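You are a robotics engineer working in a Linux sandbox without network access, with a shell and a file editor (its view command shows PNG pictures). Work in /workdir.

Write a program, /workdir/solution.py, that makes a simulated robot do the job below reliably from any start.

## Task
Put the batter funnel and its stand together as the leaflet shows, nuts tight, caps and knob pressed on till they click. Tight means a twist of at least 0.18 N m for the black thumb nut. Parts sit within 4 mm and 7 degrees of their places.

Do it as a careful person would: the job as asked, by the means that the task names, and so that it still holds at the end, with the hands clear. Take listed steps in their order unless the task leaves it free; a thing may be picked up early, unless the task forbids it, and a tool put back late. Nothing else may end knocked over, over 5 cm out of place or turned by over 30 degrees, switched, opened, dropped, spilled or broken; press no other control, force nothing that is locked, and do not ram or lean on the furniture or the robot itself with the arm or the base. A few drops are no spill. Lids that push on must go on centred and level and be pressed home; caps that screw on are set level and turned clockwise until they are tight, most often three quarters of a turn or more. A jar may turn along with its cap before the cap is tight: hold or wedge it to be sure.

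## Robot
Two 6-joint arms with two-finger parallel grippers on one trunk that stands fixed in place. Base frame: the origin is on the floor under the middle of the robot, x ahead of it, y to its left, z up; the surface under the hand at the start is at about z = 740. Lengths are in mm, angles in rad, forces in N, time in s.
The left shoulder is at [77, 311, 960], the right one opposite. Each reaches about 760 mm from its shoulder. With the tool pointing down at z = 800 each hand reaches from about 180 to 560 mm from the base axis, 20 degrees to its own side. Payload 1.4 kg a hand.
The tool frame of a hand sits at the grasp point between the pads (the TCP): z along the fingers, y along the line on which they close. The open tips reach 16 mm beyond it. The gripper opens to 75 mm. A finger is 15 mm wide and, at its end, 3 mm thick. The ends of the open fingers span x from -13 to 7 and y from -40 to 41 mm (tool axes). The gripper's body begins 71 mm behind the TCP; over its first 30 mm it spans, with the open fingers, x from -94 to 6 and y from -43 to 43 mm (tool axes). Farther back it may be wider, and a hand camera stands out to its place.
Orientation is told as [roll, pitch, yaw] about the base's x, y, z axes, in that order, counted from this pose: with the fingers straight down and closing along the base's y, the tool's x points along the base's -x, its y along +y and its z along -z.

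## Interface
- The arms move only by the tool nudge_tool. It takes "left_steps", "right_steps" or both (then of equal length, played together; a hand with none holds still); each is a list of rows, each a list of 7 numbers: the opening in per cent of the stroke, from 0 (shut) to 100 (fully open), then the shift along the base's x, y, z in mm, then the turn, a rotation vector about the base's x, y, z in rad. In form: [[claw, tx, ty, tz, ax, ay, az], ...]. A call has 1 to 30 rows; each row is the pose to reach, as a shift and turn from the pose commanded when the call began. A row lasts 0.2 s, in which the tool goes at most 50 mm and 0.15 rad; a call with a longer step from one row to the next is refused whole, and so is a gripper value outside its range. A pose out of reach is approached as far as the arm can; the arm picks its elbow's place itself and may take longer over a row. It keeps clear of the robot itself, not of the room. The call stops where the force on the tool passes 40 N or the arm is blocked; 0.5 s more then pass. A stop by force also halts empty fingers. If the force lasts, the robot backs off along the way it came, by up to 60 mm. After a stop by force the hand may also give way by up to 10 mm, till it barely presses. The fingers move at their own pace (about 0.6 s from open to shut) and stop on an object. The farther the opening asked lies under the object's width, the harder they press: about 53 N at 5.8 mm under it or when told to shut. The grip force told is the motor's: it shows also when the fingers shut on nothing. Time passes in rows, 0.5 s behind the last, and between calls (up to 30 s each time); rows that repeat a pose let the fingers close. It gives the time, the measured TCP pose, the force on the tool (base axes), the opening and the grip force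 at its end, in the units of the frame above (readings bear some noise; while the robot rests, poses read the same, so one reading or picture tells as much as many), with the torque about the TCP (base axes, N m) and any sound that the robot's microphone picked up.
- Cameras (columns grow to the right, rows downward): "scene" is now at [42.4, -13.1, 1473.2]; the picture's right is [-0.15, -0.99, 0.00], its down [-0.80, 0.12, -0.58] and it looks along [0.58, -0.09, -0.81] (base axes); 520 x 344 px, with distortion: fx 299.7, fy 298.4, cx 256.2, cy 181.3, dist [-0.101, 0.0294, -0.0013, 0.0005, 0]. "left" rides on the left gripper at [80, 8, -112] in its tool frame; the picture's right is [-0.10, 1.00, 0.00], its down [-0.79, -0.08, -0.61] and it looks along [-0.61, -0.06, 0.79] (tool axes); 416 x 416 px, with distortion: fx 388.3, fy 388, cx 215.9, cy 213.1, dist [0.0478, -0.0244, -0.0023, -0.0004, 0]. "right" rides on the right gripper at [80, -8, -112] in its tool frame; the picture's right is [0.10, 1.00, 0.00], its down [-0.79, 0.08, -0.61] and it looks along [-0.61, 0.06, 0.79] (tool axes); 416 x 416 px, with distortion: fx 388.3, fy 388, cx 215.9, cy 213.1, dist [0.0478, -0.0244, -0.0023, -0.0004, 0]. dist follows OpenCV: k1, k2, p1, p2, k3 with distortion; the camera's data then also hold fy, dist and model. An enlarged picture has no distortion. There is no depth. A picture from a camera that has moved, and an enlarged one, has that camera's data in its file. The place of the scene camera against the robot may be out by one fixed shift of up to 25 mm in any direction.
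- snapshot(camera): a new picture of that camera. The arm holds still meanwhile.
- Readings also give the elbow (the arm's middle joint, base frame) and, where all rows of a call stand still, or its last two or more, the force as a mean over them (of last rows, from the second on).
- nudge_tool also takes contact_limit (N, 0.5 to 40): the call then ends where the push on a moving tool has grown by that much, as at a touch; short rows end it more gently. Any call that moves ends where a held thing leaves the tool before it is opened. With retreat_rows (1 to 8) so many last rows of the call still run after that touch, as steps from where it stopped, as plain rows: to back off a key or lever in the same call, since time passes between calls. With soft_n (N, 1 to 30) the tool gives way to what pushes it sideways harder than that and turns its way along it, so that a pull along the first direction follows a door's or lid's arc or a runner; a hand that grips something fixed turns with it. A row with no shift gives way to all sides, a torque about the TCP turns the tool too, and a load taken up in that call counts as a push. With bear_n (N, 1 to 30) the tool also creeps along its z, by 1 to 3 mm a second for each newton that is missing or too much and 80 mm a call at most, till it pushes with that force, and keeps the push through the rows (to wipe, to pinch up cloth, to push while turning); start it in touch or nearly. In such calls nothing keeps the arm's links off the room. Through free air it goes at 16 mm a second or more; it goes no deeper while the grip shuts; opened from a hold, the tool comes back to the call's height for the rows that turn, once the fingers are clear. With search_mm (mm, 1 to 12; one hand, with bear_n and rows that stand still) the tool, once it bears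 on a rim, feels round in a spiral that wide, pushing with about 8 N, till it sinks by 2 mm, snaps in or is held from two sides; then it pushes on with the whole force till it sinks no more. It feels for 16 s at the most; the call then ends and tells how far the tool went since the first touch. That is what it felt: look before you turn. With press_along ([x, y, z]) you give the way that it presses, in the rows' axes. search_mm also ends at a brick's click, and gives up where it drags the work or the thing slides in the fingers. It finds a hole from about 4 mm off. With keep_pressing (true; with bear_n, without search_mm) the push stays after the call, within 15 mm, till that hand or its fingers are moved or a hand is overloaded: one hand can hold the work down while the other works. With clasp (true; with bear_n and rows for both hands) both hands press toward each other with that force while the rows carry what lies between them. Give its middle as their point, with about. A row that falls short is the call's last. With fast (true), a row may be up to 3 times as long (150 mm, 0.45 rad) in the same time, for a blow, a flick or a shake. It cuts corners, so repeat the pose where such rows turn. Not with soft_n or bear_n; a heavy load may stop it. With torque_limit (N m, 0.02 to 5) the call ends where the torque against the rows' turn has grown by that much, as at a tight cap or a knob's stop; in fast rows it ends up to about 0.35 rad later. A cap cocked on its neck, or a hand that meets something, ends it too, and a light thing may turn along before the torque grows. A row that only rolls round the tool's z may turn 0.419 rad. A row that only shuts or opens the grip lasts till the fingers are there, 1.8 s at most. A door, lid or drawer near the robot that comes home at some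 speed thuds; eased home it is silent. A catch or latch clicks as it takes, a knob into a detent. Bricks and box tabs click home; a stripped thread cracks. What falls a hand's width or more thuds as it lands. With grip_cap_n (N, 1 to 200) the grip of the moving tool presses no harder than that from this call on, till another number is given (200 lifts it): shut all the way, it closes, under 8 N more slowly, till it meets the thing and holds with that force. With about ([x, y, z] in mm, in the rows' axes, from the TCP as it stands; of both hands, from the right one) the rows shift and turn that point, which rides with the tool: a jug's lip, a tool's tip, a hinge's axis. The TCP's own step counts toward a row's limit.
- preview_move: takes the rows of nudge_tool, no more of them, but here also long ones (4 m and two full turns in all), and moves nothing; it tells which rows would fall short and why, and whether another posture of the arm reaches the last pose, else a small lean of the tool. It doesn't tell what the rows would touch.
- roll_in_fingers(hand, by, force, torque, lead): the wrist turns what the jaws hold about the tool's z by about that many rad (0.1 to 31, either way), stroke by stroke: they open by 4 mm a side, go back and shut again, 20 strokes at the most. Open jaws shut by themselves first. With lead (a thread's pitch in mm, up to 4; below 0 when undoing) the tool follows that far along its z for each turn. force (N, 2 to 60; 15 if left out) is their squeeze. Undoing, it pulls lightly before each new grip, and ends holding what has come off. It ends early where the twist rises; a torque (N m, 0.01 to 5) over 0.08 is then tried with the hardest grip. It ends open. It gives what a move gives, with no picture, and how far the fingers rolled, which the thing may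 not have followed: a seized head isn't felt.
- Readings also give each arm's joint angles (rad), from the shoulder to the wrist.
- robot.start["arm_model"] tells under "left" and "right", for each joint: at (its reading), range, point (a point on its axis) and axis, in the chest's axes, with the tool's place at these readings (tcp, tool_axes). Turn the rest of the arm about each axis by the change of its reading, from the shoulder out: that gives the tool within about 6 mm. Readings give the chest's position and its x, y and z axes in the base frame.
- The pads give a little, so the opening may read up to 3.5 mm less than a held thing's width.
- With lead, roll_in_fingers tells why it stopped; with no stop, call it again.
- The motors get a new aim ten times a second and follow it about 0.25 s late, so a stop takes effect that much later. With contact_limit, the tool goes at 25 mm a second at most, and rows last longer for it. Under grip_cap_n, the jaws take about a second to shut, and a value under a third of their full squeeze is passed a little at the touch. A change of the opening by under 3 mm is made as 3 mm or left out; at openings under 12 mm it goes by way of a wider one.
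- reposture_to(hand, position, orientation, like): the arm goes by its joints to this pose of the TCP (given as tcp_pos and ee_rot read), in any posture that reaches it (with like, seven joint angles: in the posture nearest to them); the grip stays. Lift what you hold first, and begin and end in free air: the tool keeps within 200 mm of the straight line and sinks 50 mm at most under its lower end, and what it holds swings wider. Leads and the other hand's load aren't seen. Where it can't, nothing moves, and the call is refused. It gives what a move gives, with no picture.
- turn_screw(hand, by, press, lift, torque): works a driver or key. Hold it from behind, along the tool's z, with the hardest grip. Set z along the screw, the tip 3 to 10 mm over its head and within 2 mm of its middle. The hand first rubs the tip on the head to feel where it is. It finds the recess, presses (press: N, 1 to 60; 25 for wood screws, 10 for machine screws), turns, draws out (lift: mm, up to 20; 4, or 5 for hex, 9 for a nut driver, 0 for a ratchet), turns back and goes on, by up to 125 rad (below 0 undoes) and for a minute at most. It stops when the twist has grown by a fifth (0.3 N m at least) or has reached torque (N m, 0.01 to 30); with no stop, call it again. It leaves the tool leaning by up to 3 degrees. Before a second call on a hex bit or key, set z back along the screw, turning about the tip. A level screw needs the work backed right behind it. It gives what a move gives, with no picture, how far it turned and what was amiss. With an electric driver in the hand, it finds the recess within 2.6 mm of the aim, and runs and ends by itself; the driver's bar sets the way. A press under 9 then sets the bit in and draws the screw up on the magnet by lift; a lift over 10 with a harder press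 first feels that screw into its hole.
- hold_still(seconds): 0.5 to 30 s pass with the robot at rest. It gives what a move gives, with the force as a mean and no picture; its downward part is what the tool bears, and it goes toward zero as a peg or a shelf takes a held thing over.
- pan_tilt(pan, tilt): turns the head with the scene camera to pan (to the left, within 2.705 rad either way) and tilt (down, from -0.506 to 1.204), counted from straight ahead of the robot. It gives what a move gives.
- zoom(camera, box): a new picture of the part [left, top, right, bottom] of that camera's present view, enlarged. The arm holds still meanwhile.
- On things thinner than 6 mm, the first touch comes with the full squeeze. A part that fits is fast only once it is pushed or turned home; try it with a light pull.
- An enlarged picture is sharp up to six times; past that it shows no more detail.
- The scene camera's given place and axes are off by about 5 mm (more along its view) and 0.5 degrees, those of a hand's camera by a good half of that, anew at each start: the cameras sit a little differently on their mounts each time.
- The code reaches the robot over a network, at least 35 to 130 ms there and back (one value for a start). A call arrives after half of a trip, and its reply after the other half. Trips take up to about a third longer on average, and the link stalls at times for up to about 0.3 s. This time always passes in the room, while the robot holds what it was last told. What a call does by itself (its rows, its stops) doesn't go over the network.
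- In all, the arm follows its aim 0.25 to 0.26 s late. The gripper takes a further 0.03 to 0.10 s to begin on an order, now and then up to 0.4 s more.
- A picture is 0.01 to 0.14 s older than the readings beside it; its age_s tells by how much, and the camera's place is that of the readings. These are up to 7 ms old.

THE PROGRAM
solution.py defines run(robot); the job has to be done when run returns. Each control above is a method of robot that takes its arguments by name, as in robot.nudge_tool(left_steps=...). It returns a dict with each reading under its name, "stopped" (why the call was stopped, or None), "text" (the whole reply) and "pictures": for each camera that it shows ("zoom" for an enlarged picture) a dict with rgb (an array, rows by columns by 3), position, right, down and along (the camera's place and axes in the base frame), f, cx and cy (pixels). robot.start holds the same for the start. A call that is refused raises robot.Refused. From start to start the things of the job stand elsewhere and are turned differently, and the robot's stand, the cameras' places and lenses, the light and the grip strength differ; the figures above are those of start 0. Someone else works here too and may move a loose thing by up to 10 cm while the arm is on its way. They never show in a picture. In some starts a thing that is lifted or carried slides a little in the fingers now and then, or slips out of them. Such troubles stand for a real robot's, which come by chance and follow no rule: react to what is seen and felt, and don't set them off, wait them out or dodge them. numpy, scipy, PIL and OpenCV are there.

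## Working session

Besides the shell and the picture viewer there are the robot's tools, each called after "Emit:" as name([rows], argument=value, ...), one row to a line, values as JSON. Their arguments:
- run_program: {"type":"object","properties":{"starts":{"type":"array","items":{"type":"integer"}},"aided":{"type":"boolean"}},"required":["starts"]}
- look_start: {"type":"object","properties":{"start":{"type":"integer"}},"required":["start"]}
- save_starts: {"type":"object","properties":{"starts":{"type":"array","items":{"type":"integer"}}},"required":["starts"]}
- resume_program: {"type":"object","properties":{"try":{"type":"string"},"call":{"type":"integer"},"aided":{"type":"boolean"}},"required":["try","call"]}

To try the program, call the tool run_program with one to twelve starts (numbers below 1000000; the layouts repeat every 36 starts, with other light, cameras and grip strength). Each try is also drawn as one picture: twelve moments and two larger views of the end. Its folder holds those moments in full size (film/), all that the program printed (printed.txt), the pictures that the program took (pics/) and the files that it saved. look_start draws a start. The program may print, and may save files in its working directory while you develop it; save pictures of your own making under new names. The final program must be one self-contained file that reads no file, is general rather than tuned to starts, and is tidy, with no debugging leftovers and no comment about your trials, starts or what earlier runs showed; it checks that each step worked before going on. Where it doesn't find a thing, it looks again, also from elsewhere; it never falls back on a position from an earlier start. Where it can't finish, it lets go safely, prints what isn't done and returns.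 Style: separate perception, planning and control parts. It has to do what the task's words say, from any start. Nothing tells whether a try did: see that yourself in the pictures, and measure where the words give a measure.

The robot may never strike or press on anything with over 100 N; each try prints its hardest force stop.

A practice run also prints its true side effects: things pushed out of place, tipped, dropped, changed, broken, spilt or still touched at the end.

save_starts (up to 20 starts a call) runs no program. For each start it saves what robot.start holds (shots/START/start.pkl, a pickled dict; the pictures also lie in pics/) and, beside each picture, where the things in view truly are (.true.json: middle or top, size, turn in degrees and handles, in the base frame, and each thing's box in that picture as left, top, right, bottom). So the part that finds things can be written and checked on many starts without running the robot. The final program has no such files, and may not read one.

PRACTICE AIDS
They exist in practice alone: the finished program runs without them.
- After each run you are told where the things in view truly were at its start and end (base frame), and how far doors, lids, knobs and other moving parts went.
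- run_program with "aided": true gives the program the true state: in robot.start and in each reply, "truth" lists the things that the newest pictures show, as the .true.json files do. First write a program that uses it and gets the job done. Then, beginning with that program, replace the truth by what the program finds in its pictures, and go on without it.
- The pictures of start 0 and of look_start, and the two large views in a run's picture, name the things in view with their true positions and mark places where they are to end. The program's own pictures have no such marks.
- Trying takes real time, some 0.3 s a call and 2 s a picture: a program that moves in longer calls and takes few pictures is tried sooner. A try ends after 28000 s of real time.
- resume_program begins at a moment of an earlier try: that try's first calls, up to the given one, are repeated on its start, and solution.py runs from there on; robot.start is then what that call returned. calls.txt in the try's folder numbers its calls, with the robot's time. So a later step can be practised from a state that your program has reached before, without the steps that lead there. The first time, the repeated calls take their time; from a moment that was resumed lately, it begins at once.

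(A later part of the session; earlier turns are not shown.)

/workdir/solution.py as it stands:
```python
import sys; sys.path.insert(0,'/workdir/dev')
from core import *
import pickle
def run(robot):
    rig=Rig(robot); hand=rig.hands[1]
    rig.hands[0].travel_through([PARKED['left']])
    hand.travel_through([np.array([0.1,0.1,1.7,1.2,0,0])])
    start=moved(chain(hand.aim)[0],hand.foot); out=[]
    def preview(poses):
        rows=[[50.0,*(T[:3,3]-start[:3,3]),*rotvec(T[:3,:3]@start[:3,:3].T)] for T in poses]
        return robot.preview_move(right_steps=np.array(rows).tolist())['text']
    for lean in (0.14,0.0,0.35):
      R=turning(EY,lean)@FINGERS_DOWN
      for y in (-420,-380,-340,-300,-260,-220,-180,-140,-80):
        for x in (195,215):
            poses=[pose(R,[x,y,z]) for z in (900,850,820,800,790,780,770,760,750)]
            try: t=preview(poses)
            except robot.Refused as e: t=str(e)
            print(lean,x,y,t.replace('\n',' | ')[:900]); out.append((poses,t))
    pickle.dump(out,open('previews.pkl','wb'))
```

```bash
cd /workdir; ls; cat sol.sh; cat build.py; wc -l src/*.py
```

```text
build.py
dev
lg.sh
lk.py
lk2.py
lk3.py
mont.py
pics
runs
shots
show_truth.py
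sol.sh
solution.py
src
start0
stats_truth.py
#!/bin/bash
# sol.sh 'drive args' [import]
cat > /workdir/solution.py <<F
import sys; sys.path.insert(0,'/workdir/dev')
from drive import *
$2
def run(robot): drive(robot,$1)
F
python3 /workdir/build.py
import glob,sys
src='\n\n'.join(open(f).read().rstrip('\n')+'\n' for f in sorted(glob.glob('/workdir/src/*.py')))
open('/workdir/dev/core.py','w').write('def trace(*a): pass\n'+src)
final=''.join(l for l in src.splitlines(True) if not l.rstrip().endswith('#DEV'))
compile(final,'final','exec')
open('/workdir/dev/final.py','w').write(final)
if 'final' in sys.argv: open('/workdir/solution.py','w').write(final)
print(len(final.splitlines()),'lines')
   251 src/a_geometry.py
   266 src/b_shapes.py
    90 src/c_kinematics.py
   170 src/d_belief.py
   253 src/e_matching.py
   366 src/f_finding.py
   290 src/g_scene.py
   402 src/h_planning.py
   292 src/i_control.py
   669 src/j_job.py
  3049 total
```

```bash
cd /workdir; cat src/j_job.py | head -340
```

```text
# ======================================================================================
# Control: getting the bearings and finding the parts
# ======================================================================================

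PARKED = {"left": np.array([0.75, 0.0, 1.62, 1.23, 0, 0]), "right": np.array([-0.75, 0.0, 1.62, 1.23, 0, 0])}


class Scout:
    """Moves the arms about by free ways, and takes the cameras to where there is something to learn."""

    def __init__(self, robot):
        self.rig = Rig(robot)
        self.scene = Scene(self.rig)

    def room(self, hand, wider=0.0, others_way=(), opened=False):
        """What the hand has to keep clear of, the other arm among it, now and at the poses of its way."""
        other = self.rig.other(hand)
        q = np.array([other.tool.q, *(other.tool.joints_for(T) for T in others_way)])
        centres, radii = arm_balls(other.tool, q[joint_room(q) > -0.5], other.balls())
        balls = hand_balls(round(FULL_OPENING)) if opened else hand.balls()
        return Room(hand.tool, balls + [0, 0, 0, wider], self.scene.obstacles(),
                    (np.vstack(centres), np.tile(radii, len(centres))), [self.scene.clutter()])

    def try_to_go(self, hand, q, wider=0.0, opening=None):
        """Go to these joint angles if there is a free way. Fingers that are to open further do so only there."""
        corners = self.room(hand, wider).route(q)
        if corners is None:
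            return False
        opening = hand.opening if opening is None else opening
        hand.opening = min(hand.opening, opening)
        hand.travel_through(corners)
        if opening > hand.opening:
            hand.open(opening)
        return True

    def park(self, *hands):
        for hand in (*hands, *hands):
            if np.abs(hand.tool.q - PARKED[hand.side]).max() > 0.1:
                self.try_to_go(hand, PARKED[hand.side])

    def find_way(self, hand, q, then=(), opening=None):
        """As try_to_go, but the other arm makes room for these joint angles and for the poses that follow."""
        if not joint_room(q) > 0:
            return False
        room, ahead = self.room(hand), np.nan_to_num([q, *(hand.tool.joints_for(T) for T in then)])
        apart = gaps_between(*arm_balls(hand.tool, ahead, room.balls), *room.other).min() > 35
        if apart and self.try_to_go(hand, q, opening=opening):
            return True
        self.park(self.rig.other(hand))
        return self.try_to_go(hand, q, opening=opening)

    def go(self, hand, T, then=(), opening=None):
        if not self.find_way(hand, hand.tool.joints_for(T), then, opening):
            raise Trouble(f"the {hand.side} arm has no free way")

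    def prepare(self):
        """Find the board, the parts and the errors of cameras and arms."""
        rig, scene = self.rig, self.scene
        for hand in rig.hands:
            tips = Body(rig.belief, OPEN_FINGERTIPS, np.eye(4), FIXED, hand.tool)
            hand.travel_through([PARKED[hand.side]])
            scene.look(hand, [tips]).accept(0.35)
        if not any(self.find_plate(pan, tilt) for pan, tilt in ((0.0, 1.1), (0.2, 1.0), (-0.2, 1.0), (0.0, 1.2))):
            raise Trouble("the board with the foot plate isn't in sight")
        scene.survey()
        for hand in rig.hands:
            self.calibrate(hand)
        self.explore(KINDS.values())

    def find_plate(self, pan, tilt):
        rig, scene = self.rig, self.scene
        board = find_board(rig.turn_head(pan, tilt))
        if board is None:
            return False
        rig.base.reset(inverse(board), spread([15, 15, 3], [0.002, 0.002, 0.03]))
        return all(scene.look(rig, [scene.plate, scene.board], points).accept()
                   for points in (None, apply(scene.plate.T, PLATE.corners)))

    def calibrate(self, hand):
        """Learn the arm's errors from views of the plate in varied postures."""
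        tools, q = camera_poses(hand.tool, hand.camera.value, self.scene.plate.T[:3, 3], (300, 380, 460), (-0.2, 0.2, 0.6))
        self.park(self.rig.other(hand))
        q = q[(self.room(hand, 25).gaps(q) > 20) & (np.abs(q[:, 5]) < 1.6) & (tools[:, 2, 3] > 880)]
        seen = []
        for _ in range(9):
            if len(q) and len(seen) < 5:
                goal = q[cdist(q, seen).min(1).argmax() if seen else np.abs(q[:, 4:]).sum(1).argmin()]
                if self.try_to_go(hand, goal, 25.0 if len(seen) < 2 else 5.0) and self.scene.look(hand, [self.scene.plate]).accept(0.5):
                    seen.append(goal)
                q = q[np.abs(q - goal).max(1) > 0.2]
        if len(seen) < 3:
            raise Trouble(f"the {hand.side} camera doesn't find the plate")

    def peer(self, points, bodies, favourite=None):
        """Bring a hand's camera to where it sees these points past the bodies. Returns that hand, or None."""
        views = [(worth + 0.1 * (hand is favourite), hand, q) for hand in self.rig.hands
                 for worth, q in open_views(hand, self.room(hand, opened=True), points, bodies)]
        for _, hand, q in sorted(views, key=lambda view: -view[0])[:3]:
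            self.park(self.rig.other(hand))
            if self.try_to_go(hand, q, opening=FULL_OPENING):
                return hand
        return None

    def explore(self, kinds):
        """While parts of these kinds are missing, look for them with the hands' cameras."""
        scene = self.scene
        hints = [spot for _, kind, spot in sorted(scene.hints, key=lambda hint: -hint[0]) if kind in kinds and scene.missing(kind)]
        sweep = [np.array([x, y, BOARD_Z]) for x in (-190, 190, 0) for y in (-90, 90, 270, 450, -270, -450)]
        seen = []
        for focus in hints[:3] + sweep:
            if any(map(scene.missing, kinds)) and all(np.linalg.norm(focus - other) > 50 for other in seen):
                seen.append(focus)
                hand = self.peer(focus + [(x, y, 3) for x in (-15, 15) for y in (-70, 0, 70)], scene.obstacles())
                if hand is not None:
                    scene.scan(hand, [zoom_box(hand.view(), focus, 120)])

    def study(self, part, favourite=None):
        """Check from the best side how a loose part and its neighbours lie. Returns whether a camera got there."""
        scene = self.scene
        hand = self.peer(part.points, scene.obstacles(part), favourite)
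        for other in scene.known() if hand else []:
            near = other.state == "loose" and np.linalg.norm(other.middle - part.middle) < 60
            if other is part or near and scene.in_sight(other, hand.camera.T[:3, 3]):
                scene.inspect(hand, other)
        return hand is not None

    def search(self, kinds):
        self.park(*self.rig.hands)
        self.scene.survey()
        self.explore(kinds)

    def find(self, kind):
        """The loose parts of a kind. The large parts have to be known too, as they stand in the way."""
        scene = self.scene
        scene.recheck([part for part in scene.known() if part.state == "loose" and (part.kind is kind or part.kind.large)])
        wanted = [k for k in KINDS.values() if k.large or k is kind]
        if any(map(scene.missing, wanted)):
            self.search(wanted)
        if not scene.loose(kind):
            raise Lost("it is nowhere to be seen")
        return scene.loose(kind)


# ======================================================================================
# Control: taking parts up and setting them down
# ======================================================================================


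class Porter(Scout):
    """Takes parts up, if need be by way of stopovers on the board, till a hand holds them as their place needs."""

    def reach(self, hand, part, grips, T, bodies=None, **options):
        return Reach(hand.tool, part.kind, grips, T, self.scene.floors, bodies or self.scene.obstacles(part), **options)

    def ways(self, parts, place, grips, with_stopovers, caution):
        """For each part: the cost of the best way to the place, its first move and the stopover where that ends."""
        awkward = np.where((grips.pitch > -0.4) & (grips.pitch < 1.7), 1.5 * np.abs(grips.pitch - place.pitch), np.inf)

        def stop(part, T, leeway=0.0, **options):
            reaches = [self.reach(hand, part, grips, T, caution=caution, **options) for hand in self.rig.hands]
            return Stop(reaches, T, leeway)

        goal = stop(parts[0], self.scene.target(place), lift=place.clear, extra=awkward, firm=place.finish == "click")
        stopovers = [stop(parts[0], *rest) for rest in resting_places(self.scene, parts[0])] if with_stopovers else []
        for part in parts:
            start = stop(part, part.T, extra=part.distrust(grips))
            cost, hand, tool, first = cheapest_way(start, stopovers, goal, grips.row)
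            if hand is not None:
                yield cost, part, self.rig.hands[hand], tool, None if first is goal else first

    def plan(self, parts, place):
        """The part to take, the hand and the tool's pose for it, and where to rest it if it can't go straight home."""
        for grips, with_stopovers, caution in levels_of_care(parts[0].kind):
            ways = list(self.ways(parts, place, grips, with_stopovers, caution))
            if ways:
                cost, part, hand, tool, stopover = min(ways, key=lambda way: way[0])
                trace('plan', part.kind.name, hand.side, cost, np.degrees(np.arccos(-tool[2, 2])).round(), grips.opening, caution, stopover is None, part.middle, np.degrees(np.arccos(part.T[2, 2].clip(-1, 1))).round())  #DEV
                hand.get_ready(grips)
                return part, hand, tool, [(stopover.T, stopover.leeway)] if stopover else []
        return None

    def plan_rescue(self, parts):
        """The like for getting a small part out of a tight spot with any grip, and resting it where there is room."""
        for part in parts:
            for grips in [] if part.kind.large else [grips_for(part.kind, 7), *(slanted_grips(part.kind, s) for s in SLANTS)]:
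                reaches = [self.reach(hand, part, grips, part.T, extra=part.distrust(grips), caution=0.7)
                           for hand in self.rig.hands]
                options = [(reach.best(), reach.least.min(), hand) for reach, hand in zip(reaches, self.rig.hands)]
                tool, _, hand = min(options, key=lambda option: option[1])
                if tool is not None:
                    trace('plan rescue', part.kind.name, hand.side, grips.opening, np.degrees(np.arccos(-tool[2, 2])).round(), part.middle)  #DEV
                    hand.get_ready(grips)
                    return part, hand, tool, [rest for rest in resting_places(self.scene, part) if rest[0][2, 2] > 0.9]
            part.tried.clear()
        raise Trouble("no hand can bring it to its place")

    def will_be_barred(self, part):
        """Whether the stand, built up to where this part comes in, will leave no good grip on it."""
        bodies = self.scene.obstacles_to_come(part)
        return all(self.reach(hand, part, grips_for(part.kind, spare), part.T, bodies, caution=1.2).best() is None
                   for spare in (14.0, 7.0) for hand in self.rig.hands)

    def candidates(self, place):
        """The loose parts that can fill a place. One that lies askew at the place has to be taken first."""
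        parts = self.find(KINDS[place.kind])
        return [part for part in parts if np.linalg.norm(self.scene.error(part, place)[:3]) < 20] or parts

    def fetch(self, place):
        """Get a part for this place into a hand, and return that hand."""
        for _ in range(8):
            parts = self.candidates(place)
            plan = self.plan(parts, place)
            if plan is None:
                for part in parts:
                    self.study(part)
                parts = self.candidates(place)
                plan = self.plan(parts, place) or self.plan_rescue(parts)
            part, hand, tool, rests = plan
            if self.pick(hand, part, tool):
                if not rests:
                    return hand
                self.set_down(hand, rests)
        raise Trouble("it can't be taken as its place needs")

    def approach(self, hand, tool):
        self.go(hand, way_out(tool)[-1], [tool], hand.span)

    def pick(self, hand, part, tool):
        """Look at the part from close by and take it. Returns False if it lies otherwise than was planned for."""
        kind, planned, grip = part.kind, part.T, inverse(part.T) @ tool
        hidden = not kind.large and not self.scene.in_sight(part, apply(way_out(tool)[-1], hand.camera.value[:3, 3]))
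        studied = hidden and self.study(part, hand)
        if not studied:
            self.approach(hand, tool)
            self.scene.inspect(hand, part)
        if part.state != "loose":
            raise Trouble("it isn't where it was seen")
        T = kind.aligned(part.T, planned)
        check = self.reach(hand, part, grips_like(grip, hand.span), T, caution=0.3).is_free(0, 0)
        if not check or angle_between(T[:3, 2], planned[:3, 2]) > 0.25 or np.linalg.norm((T @ grip - tool)[:3, 3]) > 15:
            return False
        if studied:
            self.approach(hand, T @ grip)
        hand.slide(way_out(T @ grip)[3:0:-1])
        hand.steer(way_out(T @ grip)[1], PAD, 25, 1.2)
        fit = self.scene.look(hand, [part], part.corners, 8, part.play([4, 4, 0.5], 0.02))
        if not fit.accept(0.3) and fit.length > 25:
            self.back_off(hand)
            raise Trouble("it has gone from between the fingers")
        tool = roomiest(kind.aligned(part.T, T) @ grip, hand.span, self.scene.obstacles())
        hand.steer(moved(tool, 10 * EZ), PAD, 25, 1.2)
        hand.slide([moved(tool, 2 * EZ)], 5, free=False)
        hand.steer(tool, PAD, 25, 1.0, 2)
        if np.linalg.norm(hand.offset(tool, PAD)[:3]) > 6:
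            part.tried.append(grip)
            hand.relax()
            self.back_off(hand)
            raise Trouble("the fingers don't get round it")
        hand.shut(kind.squeeze)
        trace('grip', hand.width, self.rig.reply[hand.side + '_gripper_force'])  #DEV
        hand.load, hand.grip, part.state = part, grip, "held"
        part.hand_over(hand.tool, part.play(1.0, 0.03, about=apply(inverse(part.T) @ tool, PAD)))
        part.value = moved(part.value, -apply(inverse(hand.T) @ tool, PAD)[1] * EY)
        if not hand.holds:
            part.tried.append(grip)
            self.let_go(hand)
            raise Trouble("the fingers missed it")
        hand.slide([moved(hand.T, 32 * EZ)])
        self.check_load(hand)
        return True

    def check_load(self, hand, slack=1.0):
        """Measure how the held part sits in the fingers; it may have slid or turned between the pads."""
        part = hand.load
        part.loosen(part.slip(hand, slack))
        if hand.holds:
            return self.scene.look(hand, [part], part.corners, 12, part.slip(hand, 4.0)).accept(0.4)
        raise Trouble("it has slipped out of the fingers")

    def landings(self, hand, rests):
        """Poses of the held part and of the tool for setting it down, the best first."""
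        part = hand.load
        for options in (rests, resting_places(self.scene, part), makeshift_places(self.scene, part)):
            reaches = [self.reach(hand, part, grips_like(inverse(part.value), hand.span, leeway), moved(T, drop * EZ),
                                  extra=drop, caution=0.3) for T, leeway in options for drop in (0, 3, 7)]
            for reach in sorted(reaches, key=lambda reach: reach.least.min()):
                if reach.best() is not None:
                    yield reach.part_pose, reach.best()

    def set_down(self, hand, rests=()):
        """Put the held part down on the board, if possible in one of these rests, given as (pose, leeway)."""
        part, kind = hand.load, hand.load.kind
        for rest, tool in itertools.islice(self.landings(hand, rests), 12):
            if self.find_way(hand, hand.tool.joints_for(moved(tool, 28 * EZ)), [tool]):
                trace('set down', kind.name, apply(rest, kind.shape.middle), np.degrees(np.arccos(rest[2, 2].clip(-1, 1))).round(), len(rests))  #DEV
                self.check_load(hand)
                self.lower_to_floor(hand, tool)
                self.let_go(hand)
                R = kind.aligned(rest, part.T)[:3, :3]
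                part.lay(kind.centred(R, [*apply(rest, kind.shape.middle)[:2], BOARD_Z + kind.half_height(R)]), (3, 3, 1), 0.05)
                return
        raise Trouble("there is no room to set it down")

    def lower_to_floor(self, hand, tool):
        """Go down at about this pose till the load, or else a fingertip, touches."""
        balls = hand.balls()
        X = apply(tool, balls[:, :3])
        tool = moved(tool, (self.scene.floor_at(X) - X[:, 2] + balls[:, 3] - 1).max() * EZ)
        hand.slide([moved(tool, 7 * EZ)])
        hand.steer(moved(tool, 4 * EZ), PAD, 25, 1.2, 3)
        hand.slide([moved(tool, -1.5 * EZ)], 2.5, free=False)

    def let_go(self, hand, leave=True):
        part = hand.load
        hand.relax()
        part.hand_over(None, FIXED)
        hand.load, part.state = None, "loose"
        hand.open(hand.span + max(hand.width - part.kind.width, 0))
        if leave:
            self.back_off(hand)

    def back_off(self, hand):
        hand.slide([T for T in way_out(hand.T)[2:] if joint_room(hand.tool.joints_for(T)) > 0])


# ======================================================================================
# Control: fitting the parts
# ======================================================================================

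ASIDE = ((0, 0), (0, 0), (1.2, 0), (-0.6, 1), (-0.6, -1), (0, 0), (-1.8, 0), (0.9, 1.6), (0.9, -1.6))


class Fitter(Porter):
    """Brings a held part to its place, and presses or screws it home."""

    def watch(self, hand, part, place, way):
        """The cameras that are to watch: the hand's own, and the other hand's from the side or else the head's."""
        helper = self.rig.other(hand)
        room, bodies = self.room(helper, others_way=way, opened=True), [part, self.scene.fitted[place.carrier]]
        for q in side_views(helper, room, hand.camera.T[:3, 3], apply(part.T, place.tip) - 6 * EZ, bodies, self.scene.blockers())[:3]:
```

```bash
cd /workdir; cat src/j_job.py | tail -n +341
```

```text
            if self.try_to_go(helper, q, opening=FULL_OPENING):
                helper.tool.forget(0.7, 5.0)
                self.scene.look(helper, [self.scene.plate]).accept(0.5)
                return [hand, helper]
        self.park(helper)
        return [hand, self.rig]

    def sight(self, eyes, part, place, jolt=None):
        """Measure the part against what it is to meet. Returns whether it was seen."""
        scene, seen = self.scene, False
        mates = [scene.fitted[name] for name in (place.carrier, *place.guides)]
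        for eye in eyes:
            points, margin = part.corners, 14
            if place.lever < 50:
                mouth = apply(scene.target(place), place.tip) + (place.entry - 12) * EZ
                points, margin = [part.T[:3, 3], part.T[:3, 3] + min(part.shape.high[2], 60) * EZ, mouth], part.shape.high[0] + 14
            fit = scene.look(eye, [part, *mates], points, margin, jolt)
            seen |= (fit.score_of(part) > 0.4 or len(fit.hits.get(part, ())) < 12) and fit.accept(0.4) and fit.score_of(part) > 0.4
        return seen

    def sight_load(self, hand, eyes, place, slack):
        part = hand.load
        if not hand.holds:
            raise Trouble("it has slipped out of the fingers")
        part.loosen(part.slip(hand, slack))
        hand.tool.forget(0.8, 1.5)
        self.scene.sway(place, slack)
        return self.sight(eyes, part, place, part.slip(hand, 4.0))

    def bring(self, hand, place):
        """Hold the part over its place and measure it there. Returns the cameras that watch it."""
        part, scene = hand.load, self.scene
        if np.linalg.norm(scene.error(part, place)[:2]) < 12 and scene.error(part, place)[2] < place.clear:
            hand.slide([moved(hand.T, (place.clear - scene.error(part, place)[2]) * EZ)])
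        grips, low = grips_like(inverse(part.value), hand.span), place.stop + 1.5
        tool = self.reach(hand, part, grips, moved(scene.target(place), low * EZ), lift=place.clear - low, caution=0.3,
                          firm=place.finish == "click").best()
        if tool is None:
            part.tried.append(hand.grip)
            self.set_down(hand)
            raise Trouble("this grip doesn't reach its place")
        self.go(hand, moved(tool, (place.clear - low) * EZ), [tool])
        if part.T[2, 2] < 0:
            part.reset(part.T @ part.kind.symmetries[-1], FIXED, hand.tool)
        eyes = self.watch(hand, part, place, way_out(tool)[::2])
        if not self.sight_load(hand, eyes, place, 1.0):
            raise Trouble("it can't be made out in the fingers")
        if part.shape is FUNNEL and not scene.check_ears(eyes[-1], part):
            raise Trouble("its ears point elsewhere")
        return eyes

    def over(self, part, place, height, aside=(0, 0)):
        """The tool's pose that has the held part this high over its place."""
        return moved(self.scene.target(place, part), [*aside, height]) @ inverse(part.value)

    def insert(self, hand, place, eyes):
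        """Lower the held part until it is engaged and goes no further."""
        part, depth = hand.load, min(place.entry - place.stop, 6.0)
        for aside in ASIDE:
            hand.slide([self.over(part, place, place.entry + 8)], free=False)
            hand.steer(self.over(part, place, place.entry + 6), apply(part.value, place.tip), place.lever, 1.2, 3)
            self.sight_load(hand, eyes, place, 0.3)
            hand.steer(self.over(part, place, place.entry + 2.5, aside), apply(part.value, place.tip), place.lever, 0.6)
            hand.slide([self.over(part, place, place.entry - depth - 2, aside)], 2.5, free=False)
            trace('entered', self.scene.error(part, place))  #DEV
            if self.scene.error(part, place)[2] < place.entry - depth / 2:
                for push in (2, 5, 8):
                    hand.slide([self.over(part, place, place.stop - push)], 6, free=False)
                    self.sight_load(hand, eyes, place, 0.4)
                    trace('down', self.scene.error(part, place), self.rig.reply[hand.side + '_wrist_force'])  #DEV
                    if self.rig.clicked or self.scene.error(part, place)[2] < place.stop + 2:
                        return
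        hand.slide([self.over(part, place, place.clear)], free=False)
        raise Trouble("it doesn't go in")

    def pressing_pose(self, part):
        """The hand, its pose and its point for pressing with shut fingertips on a part's top."""
        top, options = apply(part.T, part.shape.high * EZ), []
        heading, pitch = (a.ravel() for a in np.meshgrid(np.arange(18) * np.pi / 9, np.arange(0.1, 1.1, 0.1)))
        R, tip = tool_axes(heading, pitch), np.array([FINGER_BACK - 1, 0, 16])
        tools = pose(R, top - R @ tip)
        for hand in self.rig.hands:
            q = hand.tool.rough_joints_for(way_out(tools)[[0, -1]])
            room = Room(hand.tool, hand_balls(0), self.scene.obstacles(part))
            options += [(strain(q[:, k], 0.1).mean() + softness(q[0, k]) / 2, hand, tools[k])
                        for k in np.flatnonzero(joint_room(q).min(0) > 0.1) if room.gaps(q[:, k]).min() > 5]
        if not options:
            raise Trouble("no hand has room to press on it")
        return *min(options, key=lambda option: option[0])[1:], tip

    def click(self, place):
        """If the part hasn't clicked yet, press on its top with shut fingertips, a little against its lean."""
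        if self.rig.clicked:
            return
        part = self.scene.fitted[place.name]
        hand, tool, tip = self.pressing_pose(part)
        self.go(hand, way_out(tool)[-1], [tool], 30.0)
        eyes = self.watch(hand, part, place, [tool])
        for force, rocking in ((28, 0), (33, 3), (36, 5)):
            self.verify(eyes, part, place, place.stop, 0.35)
            top = apply(part.T, part.shape.high * EZ) - 20 * part.T[:3, 2] * [1, 1, 0]
            hand.shut(50)
            if hand.land(moved(tool, top - apply(tool, tip)), tip):
                hand.press(force, tip, rocking)
                trace('press', force, self.rig.clicked, self.rig.reply[hand.side + '_wrist_force'])  #DEV
            hand.slide([moved(hand.T, 8 * EZ)])
            hand.opening = 30.0
            self.back_off(hand)
            if self.rig.clicked:
                return
        raise Trouble("it doesn't click")

    def turning_arc(self, part, place):
        """The hand that can turn a nut farthest in one stroke, and the tool's poses in it, told from the nut's place."""
        grips, home = turning_grips(part.kind), pose(p=self.scene.target(place)[:3, 3])
        reaches = [(hand, self.reach(hand, part, grips, home, lift=10.0)) for hand in self.rig.hands]
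        options = [(hand, reach.arc(grip), pitch) for hand, reach in reaches for grip, pitch in enumerate(grips.pitch)]
        hand, arc, _ = max(options, key=lambda option: len(option[1]) - abs(option[2] - 0.7))
        if len(arc) < 4:
            raise Trouble("no hand has room to turn it")
        trace('arc', hand.side, len(arc), _)  #DEV
        hand.get_ready(grips)
        return hand, inverse(home) @ arc

    def stroke(self, hand, arc, firmly):
        """Grip the nut and turn it along the arc. Returns whether it resisted."""
        hand.steer(arc[0], PAD, 25, 1.2, 3, heights=0.7)
        hand.shut(50 if firmly else 18)
        if not hand.holds:
            raise Trouble("the fingers missed it")
        before, count = hand.torque[2], 9 if firmly else 2
        path = [hand.tool.joints_for(moved(between(a, b, k / count), -1 * EZ))
                for a, b in zip(arc, arc[1:]) for k in range(1, count + 1)]
        stopped = hand.follow(path, False, expected="torque", torque_limit=0.25 if firmly else 0.12)
        resisted = stopped or hand.torque[2] - before > 0.26
        trace('stroke', firmly, len(arc), resisted, hand.torque[2] - before, hand.width, self.rig.reply[hand.side + '_wrist_force'])  #DEV
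        hand.open(hand.span)
        return resisted

    def screw(self, place):
        """Turn a nut that sits on its stud, stroke by stroke, till it has twice withstood a firm twist."""
        part, scene = self.scene.fitted[place.name], self.scene
        hand, arc = self.turning_arc(part, place)

        def round_nut():
            return moved(arc, [*part.middle[:2], scene.target(place)[2, 3]])

        self.park(self.rig.other(hand))
        self.go(hand, way_out(round_nut()[0])[2], round_nut(), hand.span)
        resisted, tight = False, 0
        for count in range(60):
            firmly = resisted or count > 30 and count % 3 == 0
            first, steps = ((len(arc) - 4) // 2, 4) if firmly else (0, len(arc))
            here = (arc[:, :3, :3] * hand.T[:3, :3]).sum((1, 2)).argmax()
            hand.slide(round_nut()[np.linspace(here, first, abs(here - first) + 1, dtype=int)], 30)
            scene.sway(place, 0.5)
            part.loosen(part.play([0.2, 0.2, 0.5], 0.003))
            self.sight([hand], part, place)
            resisted = self.stroke(hand, round_nut()[first:first + steps], firmly)
            tight = tight + 1 if resisted and firmly else 0
            part.value = moved(part.value, -np.clip(scene.error(part, place)[2], 0, steps / 24) * EZ)
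            trace('nut', count, self.scene.error(part, place))  #DEV
            if tight == 2:
                self.back_off(hand)
                return self.verify([hand, self.rig], part, place, -1.5)
        raise Trouble("it doesn't get tight")

    def verify(self, eyes, part, place, height, lean=0.15):
        """Check that a part that has been let go sits at its place, at most so high. Returns its height there."""
        part.loosen(part.play(1.0, 0.02, about=place.tip))
        self.scene.sway(place, 0.5)
        if not self.sight(eyes, part, place, part.play(5.0, 0.15)):
            raise Gone("it isn't seen at its place")
        error = self.scene.error(part, place)
        trace('verify', place.name, error)  #DEV
        if np.hypot(*error[:2]) > 3.5 + 8 * error[3] or error[2] + place.lever * error[3] > height + 3.5 or error[3] > lean:
            raise Trouble("it doesn't sit right")
        return error[2]

    def reconsider(self, place):
        """Look from two new sides at a part that was left at its place, and return how high it sits.

        If it lies askew or has gone, it no longer counts as fitted, and the height is infinite.
        """
        scene, part = self.scene, self.scene.fitted[place.name]
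        self.park(*self.rig.hands)
        eyes = list(dict.fromkeys(self.watch(hand, part, place, [])[1] for hand in self.rig.hands))
        state = "missing"
        for start in (moved(scene.target(place, part), place.stop / 2 * EZ), part.T):
            if state == "missing":
                part.reset(start, part.play(1.5, 0.03, about=place.tip), scene.fitted[place.carrier])
                try:
                    return self.verify(eyes, part, place, place.stop + 1, 0.3 if place.finish == "click" else 0.15)
                except Trouble as trouble:
                    state = "missing" if isinstance(trouble, Gone) else "loose"
        scene.fitted.pop(place.name).state = state
        return np.inf

    def seat(self, place):
        """Bring a part to its place and let it go there. One that has clicked on is never lifted again."""
        hand = next((hand for hand in self.rig.hands if hand.load), None)
        if hand is None:
            hand, self.rig.clicked = self.fetch(place), False
        part, eyes = hand.load, []
        if not self.rig.clicked:
            eyes = self.bring(hand, place)
            self.insert(hand, place, eyes)
        for force in (17, 26, 32):
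            if place.finish == "click" and not self.rig.clicked:
                hand.press(force, apply(part.value, part.shape.middle))
                trace('press', force, self.rig.clicked, self.rig.reply[hand.side + '_wrist_force'])  #DEV
        self.let_go(hand, leave=False)
        self.scene.install(part, place)
        self.back_off(hand)
        if not self.rig.clicked:
            self.verify(eyes, part, place, place.stop)


# ======================================================================================
# The job
# ======================================================================================


ATTEMPTS, SEARCHES = 12, 3
# A fit or a plan that comes out empty is a setback like any other: the next attempt starts from new pictures.
SETBACKS = (Trouble, IndexError, ValueError)


class Job(Fitter):
    def __init__(self, robot):
        super().__init__(robot)
        self.done = []

    def recover(self, keep_load):
        """After a trouble: find out what the hands still hold, and get them clear."""
        for hand in self.rig.hands:
            part = hand.load
            if part is None and hand.opening == 0:
                hand.open(hand.span)
            elif part is not None and not hand.holds:
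                self.let_go(hand)
                part.state = "missing"
            elif part is not None and not keep_load:
                self.set_down(hand)

    def clear_site(self):
        """Have a close look at small parts in tight spots, and move them into the open while they can be got at."""
        scene, rounds = self.scene, dict.fromkeys(self.scene.parts, 0)
        while True:
            part = next((p for p in scene.known() if not p.kind.large and rounds[p] < 6 and self.will_be_barred(p)), None)
            if part is None:
                return
            rounds[part] += 1
            try:
                self.recover(keep_load=False)
                if rounds[part] % 3 == 1:
                    self.study(part)
                elif part.state == "loose":
                    part, hand, tool, rests = self.plan_rescue([part])
                    if self.pick(hand, part, tool):
                        self.set_down(hand, rests)
            except SETBACKS as trouble:
                print(f"{part.kind.name}: {trouble}")
                trace('TROUBLE', part.kind.name, trouble)  #DEV
            if part.state == "missing":
                with suppress(*SETBACKS):
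                    self.search([part.kind])

    def complete(self, place):
        """Fit a part, and try again after each trouble from where the work then stands."""
        self.rig.clicked, searches = False, 0
        for attempt in range(ATTEMPTS):
            try:
                self.recover(keep_load=attempt % 2 == 1 or self.rig.clicked)
                if place.name in self.scene.fitted and not self.rig.clicked:
                    self.reconsider(place)
                if place.name not in self.scene.fitted:
                    self.seat(place)
                if place.finish != "rest":
                    (self.click if place.finish == "click" else self.screw)(place)
                self.done.append(place)
                return
            except SETBACKS as trouble:
                print(f"{place.name}: {trouble}")
                trace('TROUBLE', place.name, trouble)  #DEV
                searches += isinstance(trouble, Lost)
            if searches == SEARCHES:
                break
        raise Trouble(f"the {place.name} can't be fitted")

    def mend(self):
        """Put back the caps or the knob that were heard to pop off: those that are gone first, then the highest."""
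        heights = {place: self.reconsider(place) for place in self.done if place.finish == "click"}
        popped, self.rig.popped = self.rig.popped, 0
        for place in sorted(heights, key=heights.get, reverse=True):
            self.rig.clicked = False
            if heights[place] == np.inf:
                self.done.remove(place)
                self.complete(place)
            elif popped > 0:
                with suppress(*SETBACKS):
                    self.click(place)
            popped -= self.rig.clicked
        if popped > 0 or self.rig.popped:
            raise Trouble("a cap has popped off and doesn't click on again")

    def finish(self):
        """Let go safely of what is still held, and take the hands away."""
        for hand in self.rig.hands:
            with suppress(*SETBACKS):
                self.recover(keep_load=False)
            with suppress(*SETBACKS):
                self.park(hand)


def run(robot):
    job = Job(robot)
    try:
        job.prepare()
        job.clear_site()
        for place in PLACES:
            job.complete(place)
            if job.rig.popped:
                job.mend()
    except SETBACKS as trouble:
        print(f"Stopped: {trouble}. Not done: " + ", ".join(p.name for p in PLACES if p not in job.done))
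    else:
        print("The funnel and its stand are put together.")
    job.finish()
```

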